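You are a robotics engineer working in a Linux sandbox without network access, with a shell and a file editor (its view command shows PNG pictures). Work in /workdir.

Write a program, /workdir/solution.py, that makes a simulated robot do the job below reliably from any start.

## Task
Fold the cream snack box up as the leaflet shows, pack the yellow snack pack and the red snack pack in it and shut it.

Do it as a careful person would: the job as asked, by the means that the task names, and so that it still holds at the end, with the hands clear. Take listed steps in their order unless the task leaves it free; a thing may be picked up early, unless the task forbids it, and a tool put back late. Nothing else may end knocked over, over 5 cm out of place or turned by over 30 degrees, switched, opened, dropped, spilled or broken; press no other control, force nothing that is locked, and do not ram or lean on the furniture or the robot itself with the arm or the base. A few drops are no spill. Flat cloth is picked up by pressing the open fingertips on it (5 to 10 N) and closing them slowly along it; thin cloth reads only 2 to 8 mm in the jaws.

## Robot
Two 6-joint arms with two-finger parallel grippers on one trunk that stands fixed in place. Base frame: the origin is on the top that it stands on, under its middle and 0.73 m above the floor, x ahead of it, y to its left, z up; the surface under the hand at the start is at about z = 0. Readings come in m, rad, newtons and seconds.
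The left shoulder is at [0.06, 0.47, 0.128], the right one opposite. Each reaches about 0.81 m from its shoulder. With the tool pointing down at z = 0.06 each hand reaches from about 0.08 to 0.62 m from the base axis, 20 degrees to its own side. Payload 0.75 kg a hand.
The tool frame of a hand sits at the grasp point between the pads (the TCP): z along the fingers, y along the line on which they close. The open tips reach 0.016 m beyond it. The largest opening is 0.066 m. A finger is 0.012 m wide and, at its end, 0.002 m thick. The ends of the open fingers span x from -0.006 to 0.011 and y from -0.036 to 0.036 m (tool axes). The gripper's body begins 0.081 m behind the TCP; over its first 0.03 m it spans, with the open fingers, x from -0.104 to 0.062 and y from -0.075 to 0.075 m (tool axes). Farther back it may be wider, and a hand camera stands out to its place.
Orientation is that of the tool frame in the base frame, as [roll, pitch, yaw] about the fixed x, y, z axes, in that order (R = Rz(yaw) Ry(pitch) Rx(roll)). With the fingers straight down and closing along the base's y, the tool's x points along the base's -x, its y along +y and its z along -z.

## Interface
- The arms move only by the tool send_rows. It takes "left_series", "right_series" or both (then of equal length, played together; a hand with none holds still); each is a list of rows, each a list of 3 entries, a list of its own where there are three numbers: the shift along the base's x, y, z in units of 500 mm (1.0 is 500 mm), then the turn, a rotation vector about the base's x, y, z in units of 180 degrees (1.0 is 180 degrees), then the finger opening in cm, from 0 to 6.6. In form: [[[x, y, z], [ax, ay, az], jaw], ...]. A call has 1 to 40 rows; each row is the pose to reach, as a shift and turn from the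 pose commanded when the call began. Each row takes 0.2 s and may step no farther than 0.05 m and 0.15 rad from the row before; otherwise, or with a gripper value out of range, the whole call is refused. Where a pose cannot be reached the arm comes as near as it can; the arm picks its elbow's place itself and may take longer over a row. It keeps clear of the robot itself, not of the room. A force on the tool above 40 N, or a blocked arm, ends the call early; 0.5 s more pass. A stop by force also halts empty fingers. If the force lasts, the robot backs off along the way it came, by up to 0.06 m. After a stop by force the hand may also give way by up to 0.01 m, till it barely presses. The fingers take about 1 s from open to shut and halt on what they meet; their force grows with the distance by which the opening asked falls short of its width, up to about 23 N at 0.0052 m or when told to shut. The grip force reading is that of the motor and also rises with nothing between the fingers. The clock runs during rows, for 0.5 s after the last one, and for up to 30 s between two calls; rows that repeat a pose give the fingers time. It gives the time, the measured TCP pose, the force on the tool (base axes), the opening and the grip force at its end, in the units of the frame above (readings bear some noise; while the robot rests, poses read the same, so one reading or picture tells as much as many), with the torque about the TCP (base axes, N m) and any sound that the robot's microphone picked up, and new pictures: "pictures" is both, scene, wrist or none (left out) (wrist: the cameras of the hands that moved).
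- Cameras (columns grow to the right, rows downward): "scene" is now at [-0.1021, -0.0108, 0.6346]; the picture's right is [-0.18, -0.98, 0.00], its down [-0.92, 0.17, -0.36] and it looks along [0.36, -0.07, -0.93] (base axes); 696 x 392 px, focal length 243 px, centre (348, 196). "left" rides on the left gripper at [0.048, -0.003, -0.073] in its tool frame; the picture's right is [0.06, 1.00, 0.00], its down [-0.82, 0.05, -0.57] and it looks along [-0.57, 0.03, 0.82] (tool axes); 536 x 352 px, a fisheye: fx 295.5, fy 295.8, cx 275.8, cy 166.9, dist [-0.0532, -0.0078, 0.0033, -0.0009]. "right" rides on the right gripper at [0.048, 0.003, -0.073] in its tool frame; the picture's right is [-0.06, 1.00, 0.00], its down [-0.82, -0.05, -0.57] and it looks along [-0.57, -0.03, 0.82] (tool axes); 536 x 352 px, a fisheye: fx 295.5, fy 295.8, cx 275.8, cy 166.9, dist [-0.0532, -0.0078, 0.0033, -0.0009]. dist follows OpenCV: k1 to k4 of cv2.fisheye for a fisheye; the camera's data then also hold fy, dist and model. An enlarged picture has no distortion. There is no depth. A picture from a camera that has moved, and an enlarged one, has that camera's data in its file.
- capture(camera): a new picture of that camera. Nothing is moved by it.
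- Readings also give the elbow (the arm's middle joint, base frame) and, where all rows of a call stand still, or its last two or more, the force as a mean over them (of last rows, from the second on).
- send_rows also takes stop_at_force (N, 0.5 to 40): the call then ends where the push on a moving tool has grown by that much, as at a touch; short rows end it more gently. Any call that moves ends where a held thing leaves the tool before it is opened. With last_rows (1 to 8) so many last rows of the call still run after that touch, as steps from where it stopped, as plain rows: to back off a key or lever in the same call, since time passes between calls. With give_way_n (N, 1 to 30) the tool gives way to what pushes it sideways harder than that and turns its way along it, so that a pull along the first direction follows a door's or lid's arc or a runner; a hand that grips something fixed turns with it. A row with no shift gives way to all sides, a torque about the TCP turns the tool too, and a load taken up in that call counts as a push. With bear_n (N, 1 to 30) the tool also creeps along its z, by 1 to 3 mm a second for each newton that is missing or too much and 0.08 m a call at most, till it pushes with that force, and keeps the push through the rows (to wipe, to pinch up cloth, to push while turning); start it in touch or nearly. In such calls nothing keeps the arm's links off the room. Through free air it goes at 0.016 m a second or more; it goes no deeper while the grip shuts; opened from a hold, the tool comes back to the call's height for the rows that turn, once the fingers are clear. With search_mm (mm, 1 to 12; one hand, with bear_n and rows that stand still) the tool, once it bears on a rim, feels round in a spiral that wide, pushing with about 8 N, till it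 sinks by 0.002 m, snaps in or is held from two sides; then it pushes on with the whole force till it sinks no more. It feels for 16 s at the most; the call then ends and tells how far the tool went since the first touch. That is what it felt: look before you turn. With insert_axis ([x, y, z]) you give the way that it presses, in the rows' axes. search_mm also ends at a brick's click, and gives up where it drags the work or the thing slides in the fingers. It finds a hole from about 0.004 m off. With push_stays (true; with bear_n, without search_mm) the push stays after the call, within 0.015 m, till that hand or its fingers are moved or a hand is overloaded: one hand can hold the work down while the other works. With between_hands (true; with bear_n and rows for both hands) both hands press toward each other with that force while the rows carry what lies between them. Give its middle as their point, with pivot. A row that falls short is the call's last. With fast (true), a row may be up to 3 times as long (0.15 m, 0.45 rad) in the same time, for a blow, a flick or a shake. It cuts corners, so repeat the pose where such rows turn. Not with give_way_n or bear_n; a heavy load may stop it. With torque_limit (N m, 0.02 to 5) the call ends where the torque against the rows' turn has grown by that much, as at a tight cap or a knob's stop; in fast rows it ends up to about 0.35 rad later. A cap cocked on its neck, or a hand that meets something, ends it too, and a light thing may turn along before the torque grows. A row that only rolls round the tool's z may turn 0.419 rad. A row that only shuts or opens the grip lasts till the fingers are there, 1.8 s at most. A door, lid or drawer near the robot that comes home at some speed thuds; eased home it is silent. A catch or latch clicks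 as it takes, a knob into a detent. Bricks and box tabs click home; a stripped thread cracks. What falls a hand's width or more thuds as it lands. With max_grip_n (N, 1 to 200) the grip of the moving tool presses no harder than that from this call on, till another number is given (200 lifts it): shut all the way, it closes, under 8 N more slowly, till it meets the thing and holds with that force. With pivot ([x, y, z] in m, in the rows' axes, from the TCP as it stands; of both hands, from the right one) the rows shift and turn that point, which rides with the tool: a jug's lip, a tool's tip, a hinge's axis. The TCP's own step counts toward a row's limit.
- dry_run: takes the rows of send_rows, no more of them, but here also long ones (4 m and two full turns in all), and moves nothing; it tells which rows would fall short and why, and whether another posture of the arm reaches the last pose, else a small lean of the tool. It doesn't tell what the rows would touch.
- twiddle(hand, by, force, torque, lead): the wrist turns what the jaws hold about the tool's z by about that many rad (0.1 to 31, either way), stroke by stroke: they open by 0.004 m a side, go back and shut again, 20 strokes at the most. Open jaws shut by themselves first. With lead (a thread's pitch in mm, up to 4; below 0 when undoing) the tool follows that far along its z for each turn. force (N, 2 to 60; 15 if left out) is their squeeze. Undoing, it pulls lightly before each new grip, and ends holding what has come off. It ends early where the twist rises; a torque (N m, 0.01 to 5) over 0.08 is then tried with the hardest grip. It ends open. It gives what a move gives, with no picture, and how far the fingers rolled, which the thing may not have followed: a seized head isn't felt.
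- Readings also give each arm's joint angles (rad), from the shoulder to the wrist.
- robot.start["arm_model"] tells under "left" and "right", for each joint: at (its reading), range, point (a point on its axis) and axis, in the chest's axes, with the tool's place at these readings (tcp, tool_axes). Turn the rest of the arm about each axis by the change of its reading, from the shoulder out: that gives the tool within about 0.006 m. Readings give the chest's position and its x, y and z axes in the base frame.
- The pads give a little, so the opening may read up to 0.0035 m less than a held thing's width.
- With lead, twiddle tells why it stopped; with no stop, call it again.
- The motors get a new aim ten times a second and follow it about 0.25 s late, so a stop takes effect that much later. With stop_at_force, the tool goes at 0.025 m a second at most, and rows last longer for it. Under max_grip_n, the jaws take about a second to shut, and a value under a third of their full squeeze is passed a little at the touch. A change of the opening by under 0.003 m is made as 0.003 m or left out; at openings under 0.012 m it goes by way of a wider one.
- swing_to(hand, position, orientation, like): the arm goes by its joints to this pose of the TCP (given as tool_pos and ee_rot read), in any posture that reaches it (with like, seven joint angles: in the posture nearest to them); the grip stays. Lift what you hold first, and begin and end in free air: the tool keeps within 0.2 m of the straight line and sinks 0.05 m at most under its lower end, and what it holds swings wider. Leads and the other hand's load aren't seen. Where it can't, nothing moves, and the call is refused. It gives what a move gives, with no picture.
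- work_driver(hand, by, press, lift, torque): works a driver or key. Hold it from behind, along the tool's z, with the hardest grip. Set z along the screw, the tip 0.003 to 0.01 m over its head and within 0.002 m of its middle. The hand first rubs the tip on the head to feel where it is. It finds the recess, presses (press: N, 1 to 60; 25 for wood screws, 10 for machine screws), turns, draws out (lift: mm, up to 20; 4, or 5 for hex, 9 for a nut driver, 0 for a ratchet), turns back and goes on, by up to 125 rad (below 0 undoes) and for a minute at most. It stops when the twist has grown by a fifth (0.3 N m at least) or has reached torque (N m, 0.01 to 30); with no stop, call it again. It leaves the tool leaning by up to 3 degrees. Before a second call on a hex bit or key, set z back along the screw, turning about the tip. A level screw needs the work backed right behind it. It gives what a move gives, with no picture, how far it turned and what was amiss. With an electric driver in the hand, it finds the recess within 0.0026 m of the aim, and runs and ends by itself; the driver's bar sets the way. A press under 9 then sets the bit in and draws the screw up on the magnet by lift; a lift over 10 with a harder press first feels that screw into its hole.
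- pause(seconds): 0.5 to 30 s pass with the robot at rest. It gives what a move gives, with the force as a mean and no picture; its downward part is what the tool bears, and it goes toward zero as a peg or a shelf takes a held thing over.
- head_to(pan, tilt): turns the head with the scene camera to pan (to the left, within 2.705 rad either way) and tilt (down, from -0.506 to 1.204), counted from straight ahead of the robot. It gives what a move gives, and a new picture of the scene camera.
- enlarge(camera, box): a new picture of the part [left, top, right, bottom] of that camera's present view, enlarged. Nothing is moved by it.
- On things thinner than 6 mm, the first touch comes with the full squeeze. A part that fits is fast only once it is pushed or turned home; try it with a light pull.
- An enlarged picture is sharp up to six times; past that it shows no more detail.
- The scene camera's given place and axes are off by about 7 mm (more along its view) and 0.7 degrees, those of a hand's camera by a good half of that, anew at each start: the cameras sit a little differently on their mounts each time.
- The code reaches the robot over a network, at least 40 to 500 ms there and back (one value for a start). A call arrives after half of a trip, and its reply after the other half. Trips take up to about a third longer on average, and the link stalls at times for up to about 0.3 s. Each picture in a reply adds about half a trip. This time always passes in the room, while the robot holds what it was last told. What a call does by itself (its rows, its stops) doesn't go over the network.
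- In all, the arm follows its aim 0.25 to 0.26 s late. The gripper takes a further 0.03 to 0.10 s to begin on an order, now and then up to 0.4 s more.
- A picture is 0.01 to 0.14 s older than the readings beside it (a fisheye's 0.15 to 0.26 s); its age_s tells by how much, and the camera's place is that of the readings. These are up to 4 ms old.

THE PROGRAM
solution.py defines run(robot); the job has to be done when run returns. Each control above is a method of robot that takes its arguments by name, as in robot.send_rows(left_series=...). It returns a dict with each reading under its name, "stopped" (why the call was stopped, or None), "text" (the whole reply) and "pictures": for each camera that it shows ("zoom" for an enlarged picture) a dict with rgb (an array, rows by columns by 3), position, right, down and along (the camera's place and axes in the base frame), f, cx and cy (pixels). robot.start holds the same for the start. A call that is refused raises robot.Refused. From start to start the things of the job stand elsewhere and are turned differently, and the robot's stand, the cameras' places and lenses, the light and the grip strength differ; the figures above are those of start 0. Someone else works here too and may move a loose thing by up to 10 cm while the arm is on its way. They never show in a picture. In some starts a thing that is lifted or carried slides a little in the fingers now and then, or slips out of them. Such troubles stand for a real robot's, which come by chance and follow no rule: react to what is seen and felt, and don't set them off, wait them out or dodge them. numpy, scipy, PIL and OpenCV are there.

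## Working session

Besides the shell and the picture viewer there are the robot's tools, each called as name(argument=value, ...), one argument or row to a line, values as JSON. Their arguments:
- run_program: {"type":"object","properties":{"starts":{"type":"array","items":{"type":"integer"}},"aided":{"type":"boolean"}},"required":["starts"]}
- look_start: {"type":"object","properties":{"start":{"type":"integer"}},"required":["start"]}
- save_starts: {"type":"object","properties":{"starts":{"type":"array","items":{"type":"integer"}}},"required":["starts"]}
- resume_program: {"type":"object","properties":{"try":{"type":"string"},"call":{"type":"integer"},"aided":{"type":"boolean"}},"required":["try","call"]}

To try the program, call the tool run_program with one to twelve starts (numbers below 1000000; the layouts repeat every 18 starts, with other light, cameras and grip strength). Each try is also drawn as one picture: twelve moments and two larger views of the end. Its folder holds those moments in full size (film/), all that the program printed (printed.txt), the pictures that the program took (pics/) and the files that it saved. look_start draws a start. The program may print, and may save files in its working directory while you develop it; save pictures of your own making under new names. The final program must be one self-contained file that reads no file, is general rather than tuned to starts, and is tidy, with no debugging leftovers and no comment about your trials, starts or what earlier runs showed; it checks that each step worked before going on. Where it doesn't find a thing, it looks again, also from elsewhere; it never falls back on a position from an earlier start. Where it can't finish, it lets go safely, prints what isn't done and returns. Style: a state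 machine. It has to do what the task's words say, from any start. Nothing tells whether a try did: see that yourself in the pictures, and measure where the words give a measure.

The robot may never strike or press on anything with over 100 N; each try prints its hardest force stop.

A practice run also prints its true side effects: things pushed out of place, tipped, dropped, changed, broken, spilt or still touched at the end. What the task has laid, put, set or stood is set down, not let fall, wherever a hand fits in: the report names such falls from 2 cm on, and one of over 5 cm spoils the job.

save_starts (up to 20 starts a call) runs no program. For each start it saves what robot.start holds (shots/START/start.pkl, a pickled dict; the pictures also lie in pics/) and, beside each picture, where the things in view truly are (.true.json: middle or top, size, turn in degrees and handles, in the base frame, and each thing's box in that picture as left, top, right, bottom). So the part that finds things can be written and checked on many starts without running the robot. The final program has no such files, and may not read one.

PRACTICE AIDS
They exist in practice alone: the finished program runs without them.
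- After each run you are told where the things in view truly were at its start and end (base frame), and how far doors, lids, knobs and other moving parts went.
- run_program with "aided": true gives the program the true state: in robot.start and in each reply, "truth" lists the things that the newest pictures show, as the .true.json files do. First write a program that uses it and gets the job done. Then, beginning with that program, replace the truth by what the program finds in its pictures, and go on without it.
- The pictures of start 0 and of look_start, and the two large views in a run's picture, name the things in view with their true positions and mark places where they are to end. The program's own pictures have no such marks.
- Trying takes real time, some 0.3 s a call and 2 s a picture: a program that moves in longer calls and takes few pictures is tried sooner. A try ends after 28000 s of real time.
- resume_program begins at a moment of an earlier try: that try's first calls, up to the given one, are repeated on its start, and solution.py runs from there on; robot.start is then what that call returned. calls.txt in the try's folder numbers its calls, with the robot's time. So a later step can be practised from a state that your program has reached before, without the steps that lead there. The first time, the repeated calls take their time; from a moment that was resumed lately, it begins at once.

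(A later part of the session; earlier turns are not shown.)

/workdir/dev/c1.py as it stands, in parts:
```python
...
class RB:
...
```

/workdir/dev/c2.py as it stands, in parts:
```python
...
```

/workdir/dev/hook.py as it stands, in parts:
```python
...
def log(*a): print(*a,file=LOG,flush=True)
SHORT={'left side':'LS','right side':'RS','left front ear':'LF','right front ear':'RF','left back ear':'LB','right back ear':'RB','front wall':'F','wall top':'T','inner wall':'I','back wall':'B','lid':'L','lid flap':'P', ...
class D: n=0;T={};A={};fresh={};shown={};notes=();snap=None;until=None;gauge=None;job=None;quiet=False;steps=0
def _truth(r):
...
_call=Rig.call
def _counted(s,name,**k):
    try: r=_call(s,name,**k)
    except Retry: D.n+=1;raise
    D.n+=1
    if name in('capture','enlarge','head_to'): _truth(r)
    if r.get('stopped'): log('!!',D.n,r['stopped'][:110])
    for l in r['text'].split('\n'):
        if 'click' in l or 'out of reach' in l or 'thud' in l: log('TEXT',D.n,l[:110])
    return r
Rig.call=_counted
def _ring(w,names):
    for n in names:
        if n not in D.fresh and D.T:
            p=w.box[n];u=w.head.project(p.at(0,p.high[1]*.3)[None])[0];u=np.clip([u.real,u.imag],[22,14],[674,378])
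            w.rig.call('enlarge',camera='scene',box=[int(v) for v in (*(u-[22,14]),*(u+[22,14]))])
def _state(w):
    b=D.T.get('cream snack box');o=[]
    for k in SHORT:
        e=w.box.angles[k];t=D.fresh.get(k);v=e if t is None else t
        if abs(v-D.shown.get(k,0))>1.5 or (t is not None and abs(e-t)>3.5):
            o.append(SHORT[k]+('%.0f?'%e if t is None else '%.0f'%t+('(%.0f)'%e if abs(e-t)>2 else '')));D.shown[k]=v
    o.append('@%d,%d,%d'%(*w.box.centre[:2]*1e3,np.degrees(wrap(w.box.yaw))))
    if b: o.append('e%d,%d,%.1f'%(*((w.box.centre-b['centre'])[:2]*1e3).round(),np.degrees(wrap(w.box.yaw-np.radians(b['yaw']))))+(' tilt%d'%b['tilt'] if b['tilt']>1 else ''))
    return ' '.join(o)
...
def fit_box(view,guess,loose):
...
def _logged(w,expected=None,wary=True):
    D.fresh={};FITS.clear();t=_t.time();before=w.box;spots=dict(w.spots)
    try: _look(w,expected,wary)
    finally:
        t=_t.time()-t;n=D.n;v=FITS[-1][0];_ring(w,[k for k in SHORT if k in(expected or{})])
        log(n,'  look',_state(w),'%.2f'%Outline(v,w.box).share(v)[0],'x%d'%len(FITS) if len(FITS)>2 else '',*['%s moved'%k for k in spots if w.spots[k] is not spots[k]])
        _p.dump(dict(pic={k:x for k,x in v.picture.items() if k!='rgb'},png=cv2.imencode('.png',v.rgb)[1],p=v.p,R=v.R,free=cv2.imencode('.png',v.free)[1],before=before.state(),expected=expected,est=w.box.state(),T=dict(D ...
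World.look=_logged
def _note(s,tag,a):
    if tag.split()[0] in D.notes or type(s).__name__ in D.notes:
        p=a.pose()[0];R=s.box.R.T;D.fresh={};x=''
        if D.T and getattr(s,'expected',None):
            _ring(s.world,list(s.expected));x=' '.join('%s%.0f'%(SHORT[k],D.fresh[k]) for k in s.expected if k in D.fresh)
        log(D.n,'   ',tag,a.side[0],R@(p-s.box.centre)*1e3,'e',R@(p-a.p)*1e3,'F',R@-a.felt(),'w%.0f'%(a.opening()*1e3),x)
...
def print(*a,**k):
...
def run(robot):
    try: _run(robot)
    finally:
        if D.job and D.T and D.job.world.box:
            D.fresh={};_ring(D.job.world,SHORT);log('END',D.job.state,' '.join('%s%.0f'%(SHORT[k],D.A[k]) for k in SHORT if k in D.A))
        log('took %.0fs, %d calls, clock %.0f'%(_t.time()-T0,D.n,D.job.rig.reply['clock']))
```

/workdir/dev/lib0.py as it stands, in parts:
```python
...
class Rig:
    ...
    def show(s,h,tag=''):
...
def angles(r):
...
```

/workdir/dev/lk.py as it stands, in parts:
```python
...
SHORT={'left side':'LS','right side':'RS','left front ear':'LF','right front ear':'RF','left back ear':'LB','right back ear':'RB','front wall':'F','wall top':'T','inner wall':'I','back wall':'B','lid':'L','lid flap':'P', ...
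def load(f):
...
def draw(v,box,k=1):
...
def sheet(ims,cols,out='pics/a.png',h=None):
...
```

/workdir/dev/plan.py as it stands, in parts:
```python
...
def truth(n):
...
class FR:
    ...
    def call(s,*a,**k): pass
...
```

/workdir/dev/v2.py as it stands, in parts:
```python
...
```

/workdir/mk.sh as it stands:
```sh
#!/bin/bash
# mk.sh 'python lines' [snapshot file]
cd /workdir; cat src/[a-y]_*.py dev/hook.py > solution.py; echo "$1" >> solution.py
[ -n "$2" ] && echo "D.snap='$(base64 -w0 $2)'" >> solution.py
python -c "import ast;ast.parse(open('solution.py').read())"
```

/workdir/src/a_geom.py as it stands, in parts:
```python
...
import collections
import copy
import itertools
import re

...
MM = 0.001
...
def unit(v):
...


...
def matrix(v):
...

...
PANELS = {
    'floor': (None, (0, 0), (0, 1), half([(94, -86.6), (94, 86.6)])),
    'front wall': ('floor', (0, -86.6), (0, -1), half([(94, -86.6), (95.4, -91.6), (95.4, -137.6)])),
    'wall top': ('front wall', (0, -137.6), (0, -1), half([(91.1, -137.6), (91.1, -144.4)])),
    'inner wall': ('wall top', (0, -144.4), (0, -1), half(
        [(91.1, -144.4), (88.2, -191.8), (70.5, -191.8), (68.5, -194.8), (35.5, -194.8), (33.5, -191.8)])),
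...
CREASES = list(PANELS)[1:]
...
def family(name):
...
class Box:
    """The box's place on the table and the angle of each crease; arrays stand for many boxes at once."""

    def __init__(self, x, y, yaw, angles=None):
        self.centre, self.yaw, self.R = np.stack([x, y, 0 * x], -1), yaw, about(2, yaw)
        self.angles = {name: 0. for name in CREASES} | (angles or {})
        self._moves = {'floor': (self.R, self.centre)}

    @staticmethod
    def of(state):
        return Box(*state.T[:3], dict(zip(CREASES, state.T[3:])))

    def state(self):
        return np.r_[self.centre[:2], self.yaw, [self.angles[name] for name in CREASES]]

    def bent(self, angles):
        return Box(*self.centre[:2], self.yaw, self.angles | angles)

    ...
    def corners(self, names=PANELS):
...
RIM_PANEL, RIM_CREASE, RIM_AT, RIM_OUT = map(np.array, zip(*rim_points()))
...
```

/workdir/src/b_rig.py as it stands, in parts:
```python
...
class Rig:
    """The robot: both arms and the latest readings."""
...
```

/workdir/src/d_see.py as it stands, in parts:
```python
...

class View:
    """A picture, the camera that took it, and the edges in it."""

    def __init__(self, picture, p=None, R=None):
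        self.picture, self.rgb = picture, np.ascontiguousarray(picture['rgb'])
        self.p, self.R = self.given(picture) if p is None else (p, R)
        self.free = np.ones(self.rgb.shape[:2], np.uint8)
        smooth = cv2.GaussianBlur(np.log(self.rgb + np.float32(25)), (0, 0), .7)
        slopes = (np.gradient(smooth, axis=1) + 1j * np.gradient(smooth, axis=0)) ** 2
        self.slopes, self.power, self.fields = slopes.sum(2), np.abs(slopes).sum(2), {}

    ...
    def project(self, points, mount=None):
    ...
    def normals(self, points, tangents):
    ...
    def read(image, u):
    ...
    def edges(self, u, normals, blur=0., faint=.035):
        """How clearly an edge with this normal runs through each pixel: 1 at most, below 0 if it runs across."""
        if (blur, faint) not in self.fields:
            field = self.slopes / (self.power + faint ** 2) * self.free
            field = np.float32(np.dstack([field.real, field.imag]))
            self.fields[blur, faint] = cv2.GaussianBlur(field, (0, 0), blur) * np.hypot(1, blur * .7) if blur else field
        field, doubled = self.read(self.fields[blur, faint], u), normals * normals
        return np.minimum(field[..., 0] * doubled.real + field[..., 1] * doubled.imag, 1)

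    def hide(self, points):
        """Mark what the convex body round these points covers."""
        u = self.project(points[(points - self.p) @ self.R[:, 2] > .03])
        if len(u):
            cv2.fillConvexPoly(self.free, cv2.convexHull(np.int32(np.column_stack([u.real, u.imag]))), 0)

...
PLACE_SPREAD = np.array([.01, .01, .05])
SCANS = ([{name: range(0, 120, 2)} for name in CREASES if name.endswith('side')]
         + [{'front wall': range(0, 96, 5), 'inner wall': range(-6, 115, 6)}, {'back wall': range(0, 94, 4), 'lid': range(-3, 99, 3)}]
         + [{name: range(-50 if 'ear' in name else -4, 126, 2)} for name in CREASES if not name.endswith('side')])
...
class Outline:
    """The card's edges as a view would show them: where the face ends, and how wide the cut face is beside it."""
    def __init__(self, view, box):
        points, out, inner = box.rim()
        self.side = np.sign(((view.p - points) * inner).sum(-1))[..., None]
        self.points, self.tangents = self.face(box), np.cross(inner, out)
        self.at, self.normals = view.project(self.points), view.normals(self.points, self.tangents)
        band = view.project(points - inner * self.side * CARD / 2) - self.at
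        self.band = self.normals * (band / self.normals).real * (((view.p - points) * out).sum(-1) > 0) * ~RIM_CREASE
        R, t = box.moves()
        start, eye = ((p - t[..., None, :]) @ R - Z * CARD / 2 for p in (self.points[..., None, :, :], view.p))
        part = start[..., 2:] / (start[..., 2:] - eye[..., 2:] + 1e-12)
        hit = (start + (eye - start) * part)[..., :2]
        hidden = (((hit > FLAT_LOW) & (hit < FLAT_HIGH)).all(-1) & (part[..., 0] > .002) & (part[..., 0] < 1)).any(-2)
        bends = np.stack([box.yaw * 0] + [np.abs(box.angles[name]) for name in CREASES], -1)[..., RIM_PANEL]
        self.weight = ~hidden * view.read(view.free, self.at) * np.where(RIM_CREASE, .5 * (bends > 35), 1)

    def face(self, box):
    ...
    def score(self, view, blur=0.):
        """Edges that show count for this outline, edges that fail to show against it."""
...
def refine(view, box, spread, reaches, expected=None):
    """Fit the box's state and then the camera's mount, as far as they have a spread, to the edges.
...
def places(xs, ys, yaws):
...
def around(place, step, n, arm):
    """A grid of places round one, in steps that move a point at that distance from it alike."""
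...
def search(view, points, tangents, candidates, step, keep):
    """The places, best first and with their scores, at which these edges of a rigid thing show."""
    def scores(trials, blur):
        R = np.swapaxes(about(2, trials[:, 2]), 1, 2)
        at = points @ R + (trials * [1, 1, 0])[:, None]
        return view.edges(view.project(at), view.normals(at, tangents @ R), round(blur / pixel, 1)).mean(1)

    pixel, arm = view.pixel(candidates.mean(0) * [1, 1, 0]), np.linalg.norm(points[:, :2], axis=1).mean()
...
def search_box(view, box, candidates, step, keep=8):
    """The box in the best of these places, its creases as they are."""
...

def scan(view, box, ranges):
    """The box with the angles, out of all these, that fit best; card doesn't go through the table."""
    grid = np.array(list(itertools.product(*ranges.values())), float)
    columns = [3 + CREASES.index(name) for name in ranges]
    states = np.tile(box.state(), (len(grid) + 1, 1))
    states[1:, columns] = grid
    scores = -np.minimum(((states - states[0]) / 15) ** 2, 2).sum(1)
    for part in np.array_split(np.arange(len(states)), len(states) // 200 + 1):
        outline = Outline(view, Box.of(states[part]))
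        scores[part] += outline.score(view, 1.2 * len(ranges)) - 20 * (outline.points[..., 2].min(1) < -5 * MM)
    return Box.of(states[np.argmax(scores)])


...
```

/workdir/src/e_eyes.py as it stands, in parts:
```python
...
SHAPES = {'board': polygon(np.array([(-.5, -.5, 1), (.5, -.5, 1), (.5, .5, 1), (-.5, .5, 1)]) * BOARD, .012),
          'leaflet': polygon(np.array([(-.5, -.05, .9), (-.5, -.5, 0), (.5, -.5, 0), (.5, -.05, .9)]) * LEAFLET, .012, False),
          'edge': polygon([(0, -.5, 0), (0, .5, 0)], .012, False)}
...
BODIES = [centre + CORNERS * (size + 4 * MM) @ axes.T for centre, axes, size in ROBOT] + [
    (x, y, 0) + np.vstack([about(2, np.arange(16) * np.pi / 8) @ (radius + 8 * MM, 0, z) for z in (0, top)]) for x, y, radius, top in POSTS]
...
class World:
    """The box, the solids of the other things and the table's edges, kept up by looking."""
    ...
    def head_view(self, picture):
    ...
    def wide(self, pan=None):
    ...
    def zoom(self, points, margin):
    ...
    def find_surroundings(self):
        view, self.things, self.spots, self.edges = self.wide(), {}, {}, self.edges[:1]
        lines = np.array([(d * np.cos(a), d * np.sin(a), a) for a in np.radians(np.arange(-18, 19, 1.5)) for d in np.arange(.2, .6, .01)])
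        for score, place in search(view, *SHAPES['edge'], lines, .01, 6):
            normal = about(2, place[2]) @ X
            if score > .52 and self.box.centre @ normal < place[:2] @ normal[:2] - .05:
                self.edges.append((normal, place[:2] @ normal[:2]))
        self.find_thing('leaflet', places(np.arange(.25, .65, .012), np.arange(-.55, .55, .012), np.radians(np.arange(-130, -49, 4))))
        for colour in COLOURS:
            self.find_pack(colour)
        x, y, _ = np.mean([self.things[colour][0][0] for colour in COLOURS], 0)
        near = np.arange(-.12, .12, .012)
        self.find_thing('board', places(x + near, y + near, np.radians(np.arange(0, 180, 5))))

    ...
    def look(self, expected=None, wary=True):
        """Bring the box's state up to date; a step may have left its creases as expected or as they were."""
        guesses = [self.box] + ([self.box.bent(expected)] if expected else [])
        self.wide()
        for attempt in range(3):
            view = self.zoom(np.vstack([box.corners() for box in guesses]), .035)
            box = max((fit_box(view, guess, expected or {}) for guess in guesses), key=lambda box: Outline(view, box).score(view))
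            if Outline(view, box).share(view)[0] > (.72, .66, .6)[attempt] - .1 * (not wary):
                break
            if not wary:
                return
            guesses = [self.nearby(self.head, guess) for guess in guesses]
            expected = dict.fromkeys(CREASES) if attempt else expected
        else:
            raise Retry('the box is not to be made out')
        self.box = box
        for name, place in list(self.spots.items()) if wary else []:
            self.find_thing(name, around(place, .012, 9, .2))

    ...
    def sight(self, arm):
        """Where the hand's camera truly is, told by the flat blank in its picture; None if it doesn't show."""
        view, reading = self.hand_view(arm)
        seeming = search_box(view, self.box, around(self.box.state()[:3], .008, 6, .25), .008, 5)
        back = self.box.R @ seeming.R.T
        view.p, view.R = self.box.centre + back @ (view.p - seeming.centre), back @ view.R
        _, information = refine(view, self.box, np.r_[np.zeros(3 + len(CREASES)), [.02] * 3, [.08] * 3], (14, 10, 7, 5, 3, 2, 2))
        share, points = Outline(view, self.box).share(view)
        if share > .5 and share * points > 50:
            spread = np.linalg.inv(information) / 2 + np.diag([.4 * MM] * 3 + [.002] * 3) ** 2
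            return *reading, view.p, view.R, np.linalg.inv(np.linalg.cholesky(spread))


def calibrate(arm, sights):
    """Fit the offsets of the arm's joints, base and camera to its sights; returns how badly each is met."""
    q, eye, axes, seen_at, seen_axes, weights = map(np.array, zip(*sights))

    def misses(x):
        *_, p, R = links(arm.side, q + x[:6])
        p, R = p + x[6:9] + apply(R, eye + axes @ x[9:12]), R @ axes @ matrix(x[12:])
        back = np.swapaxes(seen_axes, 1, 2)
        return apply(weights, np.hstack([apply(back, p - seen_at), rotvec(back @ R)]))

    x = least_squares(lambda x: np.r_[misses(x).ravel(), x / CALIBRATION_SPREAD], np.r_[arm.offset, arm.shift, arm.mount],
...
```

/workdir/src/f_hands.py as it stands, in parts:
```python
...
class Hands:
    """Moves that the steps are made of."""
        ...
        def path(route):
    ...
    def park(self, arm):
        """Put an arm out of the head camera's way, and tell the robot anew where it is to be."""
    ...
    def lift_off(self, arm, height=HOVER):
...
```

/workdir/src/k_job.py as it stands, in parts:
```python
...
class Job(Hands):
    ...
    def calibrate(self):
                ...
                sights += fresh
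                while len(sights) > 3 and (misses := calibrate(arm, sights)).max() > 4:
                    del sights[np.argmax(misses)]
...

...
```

View /workdir/pics/a.png

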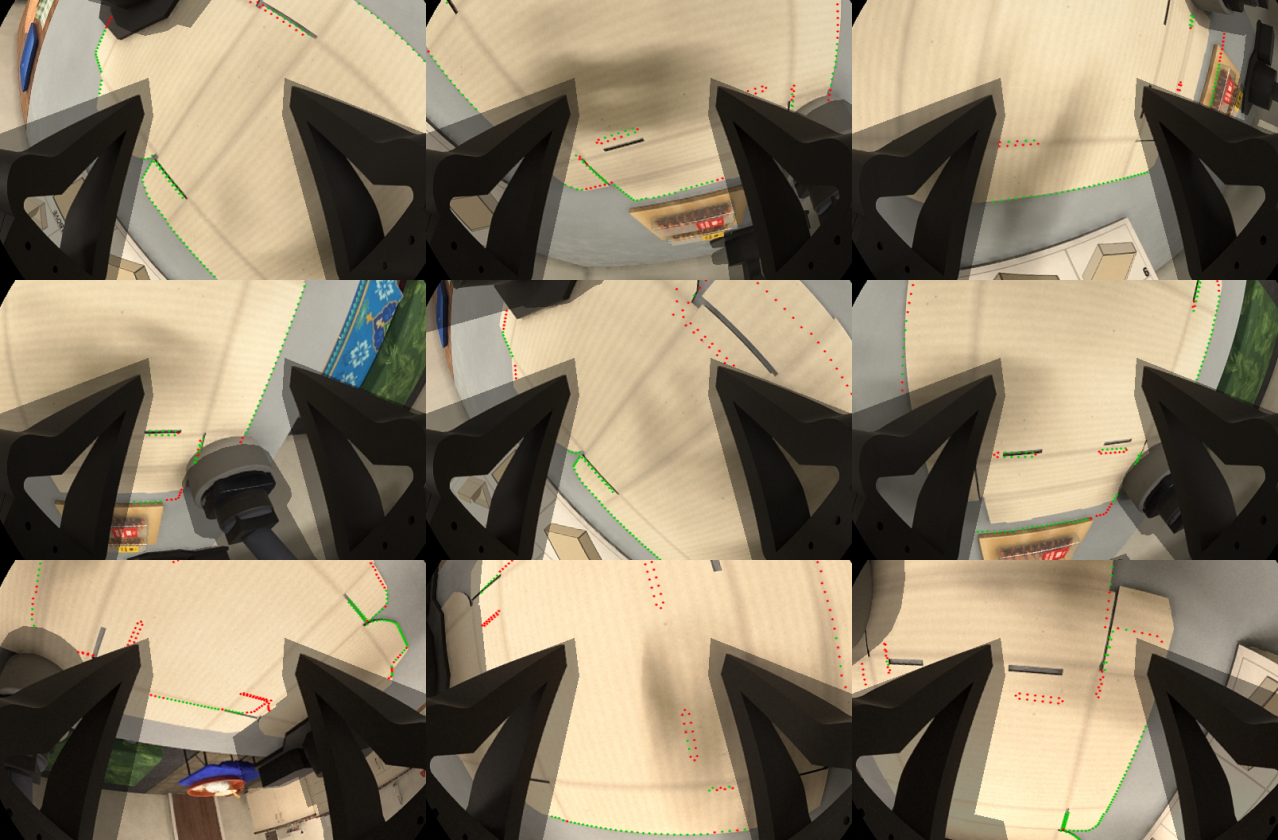

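```bash
cd /workdir && python - <<'E'
s=open('src/e_eyes.py').read()
a=s.index("        seeming = search_box(");b=s.index("def calibrate(")
s=s[:a]+'''        outline, (p, R), fits = Outline(view, self.box), (view.p, view.R), []
        turns = np.radians(places(np.arange(-8, 8.1), np.arange(-8, 8.1), np.arange(-8, 8.1, 2)))
        u = view.project(outline.points[::2], np.hstack([0 * turns, turns]))
        scores = view.edges(u, outline.normals[::2], 4, .1).sum(1)
        for _ in range(4):
            best = turns[np.argmax(scores)]
            scores[np.abs(turns - best).max(1) < .04] = -np.inf
            view.p, view.R = p, R @ matrix(best)
            _, information = refine(view, self.box, np.r_[np.zeros(3 + len(CREASES)), [.012] * 3, [.05] * 3], (14, 10, 7, 5, 3, 2, 2))
            outline = Outline(view, self.box)
            fits.append((outline.score(view), *outline.share(view), view.p, view.R, information))
        _, share, points, p, R, information = max(fits, key=lambda fit: fit[0])
        view.p, view.R = p, R
        if share > .8 and points > 50:
            spread = np.linalg.inv(information) / 2 + np.diag([.4 * MM] * 3 + [.002] * 3) ** 2
            return *reading, p, R, np.linalg.inv(np.linalg.cholesky(spread))


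'''+s[b:]
open('src/e_eyes.py','w').write(s)
E
export OMP_NUM_THREADS=1 OPENBLAS_NUM_THREADS=1; python dev/c1.py; python dev/c2.py
```

```text
6 rrrrrrrrrrrrrrrrrrr-rrrrrrrrlll-llllllllllllll-llllll-ll 7s
left [-0.7  0.4  0.2  3.4  0.7 -0.8] [ 2.1 -4.9 -1.6] [-0.8 -0.7  4.1] [4.8 3.9 3.7 3.6 2.9 1.8 1.5 1.4] 1.2
   std mm [1.  1.3 1.4 1.4 1.5 1.8 1.  0.9 1.  1.7 0.9 1.1 1.1 1.  1.  0.9 0.9 1.1 0.9 1.4 1.2 1.  1.  2.2 1. ]
right [-0.7 -0.2  0.1  1.8 -3.  -1.4] [-10.2  -0.1   0.3] [ 1.5 -0.2 -1.4] [4.1 1.5 1.3 1.2 1.1 1.  1.  1. ] 0.8
   std mm [1.6 1.1 1.6 1.1 1.1 1.4 1.  1.7 1.2 1.5 1.2 1.3 1.5 2.2 1.1 1.2 1.8 3.6 1.2 1.1 1.9 2.  0.9 1.2 1.2 1.7 1.6]
24 rrrrrrrrrrrrrrrrrrrrrrrrrrrrllllllllll-llllllllllllll-ll 7s
left [-0.8  0.8 -0.1  3.5  0.7 -0.7] [ 2.9 -4.5  0.7] [-1.   4.1  0.8] [4.9 3.9 3.5 1.5 1.4 1.1 1.1 1.1] 0.9
   std mm [1.1 1.2 1.5 6.8 1.7 1.5 1.5 1.1 0.9 0.9 0.8 1.4 1.  1.1 1.2 0.9 1.  1.3 1.  0.9 1.1 1.3 1.  0.9 1.6 1.1]
right [-0.7 -0.3  0.2  1.8 -3.  -0.8] [-10.9  -1.    0.2] [-2.  -1.6  3. ] [5.1 3.7 2.4 1.4 1.2 1.2 1.1 0.9] 0.8
   std mm [1.5 1.2 1.7 1.1 1.  1.5 1.  2.  1.2 1.4 1.1 1.2 1.5 3.  1.1 1.1 2.  3.6 1.2 1.1 1.1 1.9 1.7 1.  1.3 1.2 1.4 1.5]
r e13 off13 0.72,86 | l e12 off13 0.62,74 | l e14 off12 0.48,65 | 
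```

```bash
cd /workdir && python - <<'E'
import sys;sys.path.insert(0,'dev')
from lk import *
for f in sorted(glob.glob('runs/075_start6/look*.pkl')):
    d,v=load(f);print(f[-8:-4],[SHORT[k] for k in d['fresh']],len(d['T']))
print(list(d['T']));print(d['T'].get('cream snack box right side'))
import json
for f in sorted(glob.glob('runs/075_start6/pics/48[89]_zoom.json')): print(open(f).read()[:400].replace('\n','').replace(' ',''))
sheet([cv2.imread(f) for f in sorted(glob.glob('runs/075_start6/pics/4[89]?_zoom.png'))[:6]],3,h=150)
E
tail -22 runs/075_start6/calls.txt | tr '\n' ';'
```

```text
0345 ['LW', 'P', 'LB', 'L'] 20
0364 ['LW', 'LB', 'P', 'L'] 20
0391 ['LW', 'LB', 'P', 'L'] 20
0406 ['LB', 'LW', 'LS'] 20
0425 ['I', 'T', 'LF', 'F'] 20
0444 ['I', 'T', 'LF', 'F'] 20
0466 ['I', 'LF', 'T', 'F', 'RF'] 20
['cream snack box', 'yellow snack pack', 'cream snack box inside', 'red snack pack', 'box leaflet', 'cream snack box left side', 'cream snack box left back ear', 'cream snack box left front ear', 'small board', 'cream snack box back wall', 'cream snack box front wall', 'cream snack box inner wall', 'cream snack box left lid wing', 'cream snack box wall top', 'cream snack box lid', 'cream snack box right side', 'cream snack box lid flap', 'cream snack box right front ear', 'cream snack box right back ear', 'cream snack box right lid wing']
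{'name': 'cream snack box right side', 'centre': [0.194, -0.073, 0.014], 'moves': 'turns', 'axis': [0.76, -0.65, 0.0], 'pivot': [0.179, -0.09, 0.002], 'now': 29.7, 'shut_open': [90.0, 0.0]}
{"position":[-0.1011,0.0,0.6346],"right":[0.0016,-1.0,0.0],"down":[-0.9321,-0.0015,-0.3622],"along":[0.3622,0.0006,-0.9321],"f":446.0,"cx":277.4,"cy":134.4,"age_s":0.032}
{"position":[-0.1011,0.0,0.6346],"right":[0.0016,-1.0,0.0],"down":[-0.9321,-0.0015,-0.3622],"along":[0.3622,0.0006,-0.9321],"f":4507.3,"cx":-268.0,"cy":546.0,"age_s":0.035}
456 855.1 s pause;457 857.6 s send_rows;458 859.2 s send_rows;459 861.1 s send_rows;460 865.7 s send_rows;461 866.5 s swing_to;462 871.1 s send_rows;463 873.2 s send_rows;464 874.0 s swing_to;465 874.0 s capture;466 874.1 s enlarge;467 875.1 s enlarge;468 875.2 s enlarge;469 875.2 s enlarge;470 875.3 s enlarge;471 875.4 s enlarge;472 875.5 s enlarge;473 875.5 s enlarge;474 875.6 s enlarge;475 875.7 s enlarge;476 875.8 s enlarge;477 875.9 s enlarge;
```

```bash
cd /workdir && python - <<'E'
s=open('dev/hook.py').read()
a=s.index("def _ring(");b=s.index("def _state(")
s=s[:a]+'''def _peek(w):
    if D.T: w.rig.call('capture',camera='scene')
def _leave(s,*arms):
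    for arm in arms: s.lift_off(arm)
    if arms and getattr(s,'expected',None): D.fresh={};_peek(s.world)
    for arm in arms: s.park(arm)
Hands.leave=_leave
'''+s[b:]
s=s.replace("    D.fresh={};FITS.clear();","    FITS.clear();").replace(";_ring(w,[k for k in SHORT if k in(expected or{})])","")
s=s.replace("""open('look%04d.pkl'%n,'wb'))""","""open('look%04d.pkl'%n,'wb'));D.fresh={}""")
s=s.replace("_ring(s.world,list(s.expected));x=","_peek(s.world);x=").replace("D.fresh={};_ring(D.job.world,SHORT);log('END'","log('END'")
s=s.replace("""    try: r=_call(s,name,**k)
    except Retry: D.n+=1;raise
""","""    t=_t.time()
    try: r=_call(s,name,**k)
    except Retry: D.n+=1;raise
    D.time[name]=D.time.get(name,0)+_t.time()-t
""").replace("class D: n=0;","class D: n=0;time={};").replace("D.n,D.job.rig.reply['clock']))","D.n,D.job.rig.reply['clock']),{k:int(v) for k,v in D.time.items()})")
open('dev/hook.py','w').write(s)
s=open('src/k_job.py').read()
s=s.replace("sights)).max() > 4","sights)).max() > 3")
open('src/k_job.py','w').write(s)
E
cat > dev/f1.py <<'E'
import sys;sys.path.insert(0,'dev')
from lk import *
d,v=load(sys.argv[1]);v.free[:]=1
for b in BODIES: v.hide(b)
def st(b): return ' '.join('%s%.0f'%(SHORT[k],a) for k,a in b.angles.items() if abs(a)>1.5)
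before=Box.of(d['before']);ims=[]
for g in before,before.bent(d['expected']):
    b=fit_box(v,g,d['expected']);o=Outline(v,b);print(st(g),'->',st(b),'%.1f'%o.score(v));ims.append(draw(v,b,3)[:620,620:1300])
b=before.bent({'right side':88,'right front ear':-18,'right back ear':-18});b,_=refine(v,b,np.r_[PLACE_SPREAD,[4.]*14,np.zeros(6)],(4,3,2));print(st(b),'%.1f'%Outline(v,b).score(v));ims.append(draw(v,b,3)[:620,620:1300])
sheet(ims,3,h=450)
E
python dev/f1.py runs/075_start6/look0466.pkl
```

```text
B-2 LS86 LF-14 LB-13 RS33 RF3 RB-2 RW2 -> B-3 L2 LS86 LF-14 LB-13 RS102 RF2 RB-4 RW2 154.4
B-2 LS86 LF-14 LB-13 RS88 RF-20 RB-20 RW2 -> B-2 LS86 LF-14 LB-13 RS91 RF-20 RB-19 RW2 156.2
B-3 L2 LS86 LF-14 LB-13 RS89 RF-18 RB-18 RW2 156.1
```

View /workdir/pics/a.png

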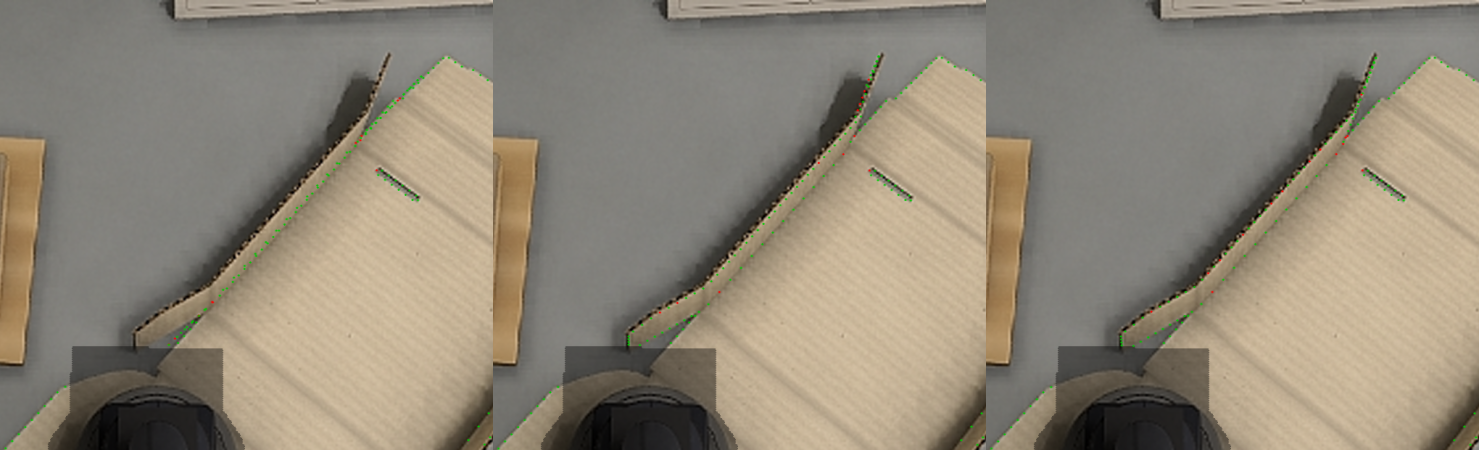

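```bash
cd /workdir && python - <<'E'
s=open('src/d_see.py').read()
a=s.index("        smooth = cv2.GaussianBlur(np.log");b=s.index("    @staticmethod\n    def given")
s=s[:a]+'''        self.fields = {}

    @functools.cached_property
    def slopes(self):
        """For each direction of a normal, the squared slopes across and along a short stretch of edge."""
        light, steps, slopes = np.log(self.rgb + np.float32(25)), np.arange(-5., 6), []
        for k in range(DIRECTIONS):
            u = (steps + 1j * steps[:, None]) * np.exp(-1j * np.pi * k / DIRECTIONS)
            bell = np.exp(-(u.real / .85) ** 2 / 2 - (u.imag / 2.2) ** 2 / 2)
            kernels = (np.float32(bell * v / (bell * v * v).sum()) for v in (u.real, u.imag))
            slopes.append([cv2.transform(cv2.filter2D(light, -1, kernel) ** 2, np.ones((1, 3))) for kernel in kernels])
        return np.swapaxes(slopes, 0, 1)

'''+s[b:]
a=s.index("        if (blur, faint) not in self.fields:");b=s.index("    def hide(")
s=s[:a]+'''        if (blur, faint) not in self.fields:
            across, along = self.slopes
            fields = (across - along) / (across + along + faint ** 2) * self.free
            fields = [cv2.GaussianBlur(field, (0, 0), blur) * (1 + .5 * blur * blur) ** .5 for field in fields] if blur else fields
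            self.fields[blur, faint] = np.minimum(np.pad(fields, ((0, 0), (2, 2), (0, 0))), 1).reshape(-1, self.free.shape[1])
        rows, k = len(self.free), np.round(np.angle(normals) / np.pi * DIRECTIONS) % DIRECTIONS
        return self.read(self.fields[blur, faint], u.real + 1j * (np.clip(u.imag, -1, rows) + 2 + k * (rows + 4)))

'''+s[b:]
s=s.replace("class View:","DIRECTIONS = 12\n\n\nclass View:")
s=s.replace("""        self.side = np.sign(((view.p - points) * inner).sum(-1))[..., None]
""","""        facing = (unit(view.p - points) * inner).sum(-1)
        self.side = np.sign(facing)[..., None]
""")
s=s.replace("""        self.weight = ~hidden * view.read(view.free, self.at) * np.where(RIM_CREASE, .5 * (bends > 35), 1)
""","""        length = np.linalg.norm(np.cross(unit(view.p - points), self.tangents), axis=-1) * np.clip(np.abs(facing) / .14, .5, 1)
        self.weight = ~hidden * view.read(view.free, self.at) * np.where(RIM_CREASE, .5 * (bends > 35), 1) * length
""")
open('src/d_see.py','w').write(s)
s=open('src/a_geom.py').read()
s=s.replace("import copy\n","import copy\nimport functools\n")
open('src/a_geom.py','w').write(s)
E
export OMP_NUM_THREADS=1 OPENBLAS_NUM_THREADS=1; time python dev/f1.py runs/075_start6/look0466.pkl; python dev/c1.py | grep -v std; sed -i 's/^for f in (.a_geom.,.d_see.).*/exec("".join(open(f).read() for f in sorted(glob.glob("src\/[a-e]_*.py"))))/' dev/v2.py; head -c 1500 dev/v4.py
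```

```text
B-2 LS86 LF-14 LB-13 RS33 RF3 RB-2 RW2 -> B-3 L2 LS86 LF-14 LB-13 RS77 RF-3 RB-2 RW2 156.2
B-2 LS86 LF-14 LB-13 RS88 RF-20 RB-20 RW2 -> B-2 L2 LS86 LF-14 LB-13 RS90 RF-19 RB-18 RW2 162.5
B-3 L2 LS86 LF-14 LB-13 RS90 RF-19 RB-18 RW2 162.3
6 rrrrrrrrrrrrrrrrrrr-rrrrrrrrlll-llllllllllllllll-llll-ll 25s
left [-0.8  0.4  0.1  3.4  0.8 -0.8] [ 2.2 -5.  -3.1] [-1.  -0.5  3.1] [4.9 4.4 4.  3.6 3.4 3.3 2.8 2.6] 1.4
right [-0.7 -0.1  0.   1.8 -2.9 -1.4] [-10.7  -0.3  -0.3] [ 1.4 -0.1 -1.5] [4.4 3.  1.2 1.2 1.1 1.  1.  0.9] 0.7
24 rrrrrrrrrrrrrrrrrrrrrrrrrrrrlll-lllllllllllllllllllll-ll 25s
left [-0.7  0.7  0.   3.5  0.7 -0.6] [ 2.4 -5.2  0.5] [-1.   3.9  1. ] [1.4 1.2 1.1 1.1 1.1 1.  1.  1. ] 0.8
right [-0.7 -0.3  0.2  1.8 -3.  -0.8] [-10.9  -1.1   0.4] [-2.1 -1.6  3. ] [6.  3.9 2.2 1.3 1.2 1.2 1.  1. ] 0.7
exec(open('dev/v2.py').read().split("if __name__")[0])
for f in ('b_rig','c_plan','e_eyes'): exec(open(f'src/{f}.py').read())
import types
S=[(n,pickle.load(open(f'runs/074_start{n}/data.pkl','rb'))) for n in (4,5,8,13,14,15)]
for n,D in S+[(n,None) for n in range(18)]:
    st=pickle.load(open(f'shots/{n}/start.pkl','rb'));T=D['T'] if D else truth(n);pic=D['scene'] if D else st['pictures']['scene']
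    w=World(Rig(types.SimpleNamespace(start=D['reply'] if D else st)));v=w.head_view(pic);t=time.time();B=T['cream snack box']
    anywhere = places(np.arange(-.05, .4, .015), np.arange(-.42, .43, .015), np.radians(np.arange(0, 360, 5)))
    b=w.box=search_box(v,Box(.15,0.,0.),anywhere,.015);o=[n,'%.0f %.2f'%(np.linalg.norm(b.centre-B['centre'])*1e3,Outline(v,b).share(v)[0])]
    for side in 0,np.pi:
        lines=np.array([(d*np.cos(a),d*np.sin(a),a) for a in side+np.radians(np.arange(-30,31,1.5)) for d in np.arange(.05,.6,.01)])
        o+=['E']+['%.2f:%.0f/%.0f'%(s,1e3*(p[0]*np.cos(p[2])+p[1]*np.sin(p[2])),np.degrees(p[2])) for s,p in search(v,*SHAPES['edge'],lines,.01,3)[:2]]
    s=w.find_thing(v,'leaflet',places(np.arange(.25,.65,.012),np.arange(-.55,.55,.012),np.radians(np.arange(-130,-49,4))));L=T.get('box leaflet')
    o+=['leaf %.2f'%s,(w.spots['leaflet']-np.r_[L['centre'][:2],np.radians(L['yaw'])])*[1e3,1e3,57] if L and 'leaflet' in w.spots else '']
    c=(np.array(T['red snack pack']['centre'])+T['yellow snack pack']['centre'])/2
    s=w.find_thing(v,'board',places([0],[
real	0m2.608s
user	0m2.137s
sys	0m0.394s
```

```bash
cd /workdir && cat > dev/v5.py <<'E'
import sys;sys.path.insert(0,'dev')
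from plan import *
import types
S=[(n,pickle.load(open(f'runs/074_start{n}/data.pkl','rb'))) for n in (4,5,8,13,14,15)]+[(n,None) for n in (0,1,2,3,7,9,10,11,12,16,17,6)]
for n,D in S[int(sys.argv[1])::2]:
    st=pickle.load(open(f'shots/{n}/start.pkl','rb'));T=D['T'] if D else truth(n);pic=D['scene'] if D else st['pictures']['scene']
    w=World(Rig(types.SimpleNamespace(start=D['reply'] if D else st)));v=w.head=w.head_view(pic);t=time.time();B=T['cream snack box']
    anywhere = places(np.arange(-.05, .4, .015), np.arange(-.42, .43, .015), np.radians(np.arange(0, 360, 5)))
    b=w.box=search_box(v,Box(.15,0.,0.),anywhere,.015,40);o=[n,'box e%.0f %.2f %.0fs'%(np.linalg.norm(b.centre-B['centre'])*1e3,Outline(v,b).share(v)[0],time.time()-t)]
    lines = np.array([(d * np.cos(a), d * np.sin(a), a) for a in np.radians(np.arange(-18, 19, 1.5)) for d in np.arange(.2, .6, .01)])
    o+=['edge']+['%.2f:%.0f'%(s,1e3*(p[0]*np.cos(p[2])+p[1]*np.sin(p[2]))) for s,p in search(v,*SHAPES['edge'],lines,.01,6)[:2]]
    c=(np.array(T['red snack pack']['centre'])+T['yellow snack pack']['centre'])/2;near=np.arange(-.12,.12,.012)
    for k,nm,C in ('box leaflet','leaflet',places(np.arange(.25, .65, .012), np.arange(-.55, .55, .012), np.radians(np.arange(-130, -49, 4)))),('small board','board',places(c[0]+near,c[1]+near,np.radians(np.arange(0,180,5)))):
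        o+=[nm]+['%.2f:e%.0f'%(s,1e3*np.linalg.norm(p[:2]-T[k]['centre'][:2]) if k in T else -1) for s,p in search(v,*SHAPES[nm],C,.012,4)[:2]]
    print(*o,flush=True)
E
export OMP_NUM_THREADS=1 OPENBLAS_NUM_THREADS=1; (python dev/v5.py 0 > /tmp/m1 2>&1 & python dev/v5.py 1 > /tmp/m2 2>&1; wait); cat /tmp/m1 /tmp/m2
```

```text
4 box e3 0.82 4s edge 0.45:582 0.45:583 leaflet 0.80:e10 0.70:e10 board 0.89:e-1 0.89:e-1
8 box e18 0.86 4s edge 0.86:398 0.86:399 leaflet 0.57:e-1 0.56:e-1 board 0.81:e19 0.79:e20
14 box e13 0.92 4s edge 0.66:340 0.55:538 leaflet 0.56:e-1 0.55:e-1 board 0.92:e12 0.92:e12
0 box e5 0.92 4s edge 0.44:370 0.44:369 leaflet 0.73:e1 0.73:e2 board 0.91:e2 0.88:e2
2 box e3 0.96 5s edge 0.44:380 0.44:380 leaflet 0.66:e11 0.63:e9 board 0.92:e3 0.82:e4
7 box e9 0.97 3s edge 0.44:360 0.42:363 leaflet 0.71:e12 0.67:e11 board 0.93:e8 0.93:e8
10 box e10 0.97 3s edge 0.43:340 0.42:341 leaflet 0.74:e9 0.73:e8 board 0.91:e-1 0.91:e-1
12 box e9 0.92 4s edge 0.41:297 0.41:298 leaflet 0.78:e9 0.70:e112 board 0.92:e-1 0.92:e-1
17 box e8 0.98 4s edge 0.44:390 0.44:390 leaflet 0.81:e5 0.77:e5 board 0.94:e-1 0.94:e-1
5 box e3 0.97 4s edge 0.86:329 0.56:495 leaflet 0.56:e-1 0.55:e-1 board 0.94:e2 0.93:e2
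13 box e11 0.97 4s edge 0.46:288 0.46:289 leaflet 0.76:e115 0.75:e12 board 0.90:e-1 0.90:e-1
15 box e2 0.95 4s edge 0.44:383 0.44:382 leaflet 0.75:e4 0.75:e4 board 0.94:e-1 0.58:e-1
1 box e3 0.96 4s edge 0.41:400 0.41:401 leaflet 0.76:e6 0.67:e11 board 0.93:e5 0.93:e5
3 box e13 0.97 4s edge 0.43:319 0.43:319 leaflet 0.78:e14 0.77:e15 board 0.93:e17 0.93:e17
9 box e6 0.97 3s edge 0.41:357 0.41:355 leaflet 0.62:e2 0.61:e2 board 0.92:e14 0.92:e14
11 box e19 0.96 3s edge 0.42:383 0.42:384 leaflet 0.58:e5 0.58:e5 board 0.92:e23 0.92:e23
16 box e7 0.92 4s edge 0.47:320 0.47:320 leaflet 0.82:e4 0.79:e6 board 0.92:e-1 0.77:e-1
6 box e16 0.95 3s edge 0.44:376 0.44:376 leaflet 0.78:e25 0.77:e25 board 0.91:e19 0.91:e19
```

```bash
cd /workdir && python - <<'E'
s=open('src/d_see.py').read()
s=s.replace("""        return view.edges(view.project(at), view.normals(at, tangents @ R), round(blur / pixel, 1)).mean(1)
""","""        u = view.project(at)
        return (view.edges(u, view.normals(at, tangents @ R), round(blur / pixel, 1)) + .35 * (1 - view.read(view.free, u))).mean(1)
""")
s=s.replace("""    def hide(self, points):
        \"\"\"Mark""","""    def hide(self, points):
        \"\"\"Mark""")
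s=s.replace("""at which these edges of a rigid thing show.\"\"\"""","""at which these edges of a rigid thing show; hidden ones count a little.\"\"\"""")
open('src/d_see.py','w').write(s)
s=open('src/e_eyes.py').read()
s=s.replace("score > .52 and","score > .56 and")
s=s.replace("""            view = self.zoom(np.vstack([box.corners() for box in guesses]), .035)
""","""            view = self.zoom(np.vstack([box.corners(PANELS if attempt else shown) for box in guesses]), .03)
""").replace("""        self.wide()
        for attempt in range(3):""","""        shown = ['floor'] + [name for name in CREASES if self.box.corners([name])[:, 2].max() > .01] + [
            name for loose in expected or () for name in family(loose)]
        self.wide()
        for attempt in range(3):""")
open('src/e_eyes.py','w').write(s)
s=open('src/d_see.py').read()
a=s.index("def scan(")
s=s[:a]+'''def scan(view, box, ranges, reluctance):
    """The box with the angles, out of all these, that fit best; card doesn't go through the table."""
    grid = np.array(list(itertools.product(*ranges.values())), float)
    columns = [3 + CREASES.index(name) for name in ranges]
    states = np.tile(box.state(), (len(grid) + 1, 1))
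    states[1:, columns] = grid
    scores = -reluctance * np.minimum(((states - states[0]) / 20) ** 2, 1).sum(1)
    for part in np.array_split(np.arange(len(states)), len(states) // 200 + 1):
        outline = Outline(view, Box.of(states[part]))
        scores[part] += outline.score(view, 1.2 * len(ranges)) - 20 * (outline.points[..., 2].min(1) < -5 * MM)
    return Box.of(states[np.argmax(scores)])


def fit_box(view, guess, loose):
    """The box as the view shows it. The loose creases, and those whose panels don't show as guessed, may be anywhere."""
    guess = guess.bent({name: 0. for name in CREASES if abs(guess.angles[name]) < 3})
    box = search_box(view, guess, around(guess.state()[:3], 5 * MM, 4, .15), 5 * MM, 2)
    spread = np.r_[PLACE_SPREAD, [8. if name in loose else 2. if guess.angles[name] else .5 for name in CREASES], np.zeros(6)]
    box, _ = refine(view, box, spread, (6, 4, 3))
    for _ in range(2):
        outline, before = Outline(view, box), box
        unclear = [name for name in CREASES for share, points in [outline.share(view, [name])] if share < .55 and points > 4]
        for ranges in SCANS:
            if set(ranges) & {*loose, *unclear}:
                box = scan(view, box, ranges, 2 if set(ranges) & set(loose) else 5)
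        box, _ = refine(view, box, spread, (4, 3, 2))
        if np.abs(box.state() - before.state()).max() < 1.5:
            break
    return box
'''
open('src/d_see.py','w').write(s)
E
export OMP_NUM_THREADS=1 OPENBLAS_NUM_THREADS=1; (python dev/v5.py 0 > /tmp/m1 2>&1 & python dev/v5.py 1 > /tmp/m2 2>&1; wait); cat /tmp/m1 /tmp/m2 | cut -d' ' -f1,3,4,6-11; ./mk.sh "D.until=lambda j:j.state=='back'"
```

```text
4 e3 0.82 edge 0.45:582 0.45:583 leaflet 0.80:e10 0.70:e10
8 e18 0.86 edge 0.86:398 0.86:399 leaflet 0.62:e-1 0.59:e-1
14 e13 0.92 edge 0.66:340 0.55:538 leaflet 0.61:e-1 0.60:e-1
0 e5 0.92 edge 0.47:367 0.46:369 leaflet 0.78:e2 0.78:e1
2 e3 0.96 edge 0.51:381 0.49:380 leaflet 0.74:e11 0.71:e9
7 e8 0.98 edge 0.44:360 0.42:363 leaflet 0.77:e11 0.73:e15
10 e10 0.97 edge 0.43:340 0.42:341 leaflet 0.74:e9 0.73:e8
12 e9 0.92 edge 0.41:297 0.41:298 leaflet 0.78:e9 0.71:e112
17 e8 0.98 edge 0.44:390 0.44:390 leaflet 0.82:e5 0.79:e5
5 e3 0.97 edge 0.86:329 0.56:495 leaflet 0.64:e-1 0.64:e-1
13 e11 0.97 edge 0.46:288 0.46:289 leaflet 0.76:e115 0.75:e12
15 e2 0.95 edge 0.44:383 0.44:382 leaflet 0.76:e4 0.76:e4
1 e3 0.96 edge 0.41:400 0.41:401 leaflet 0.77:e6 0.67:e11
3 e13 0.97 edge 0.44:320 0.43:319 leaflet 0.83:e14 0.82:e15
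9 e7 0.98 edge 0.42:356 0.41:486 leaflet 0.69:e2 0.69:e2
11 e19 0.96 edge 0.44:384 0.43:510 leaflet 0.66:e5 0.66:e5
16 e7 0.92 edge 0.47:320 0.47:320 leaflet 0.82:e4 0.79:e6
6 e16 0.95 edge 0.44:376 0.44:376 leaflet 0.81:e25 0.81:e25
```

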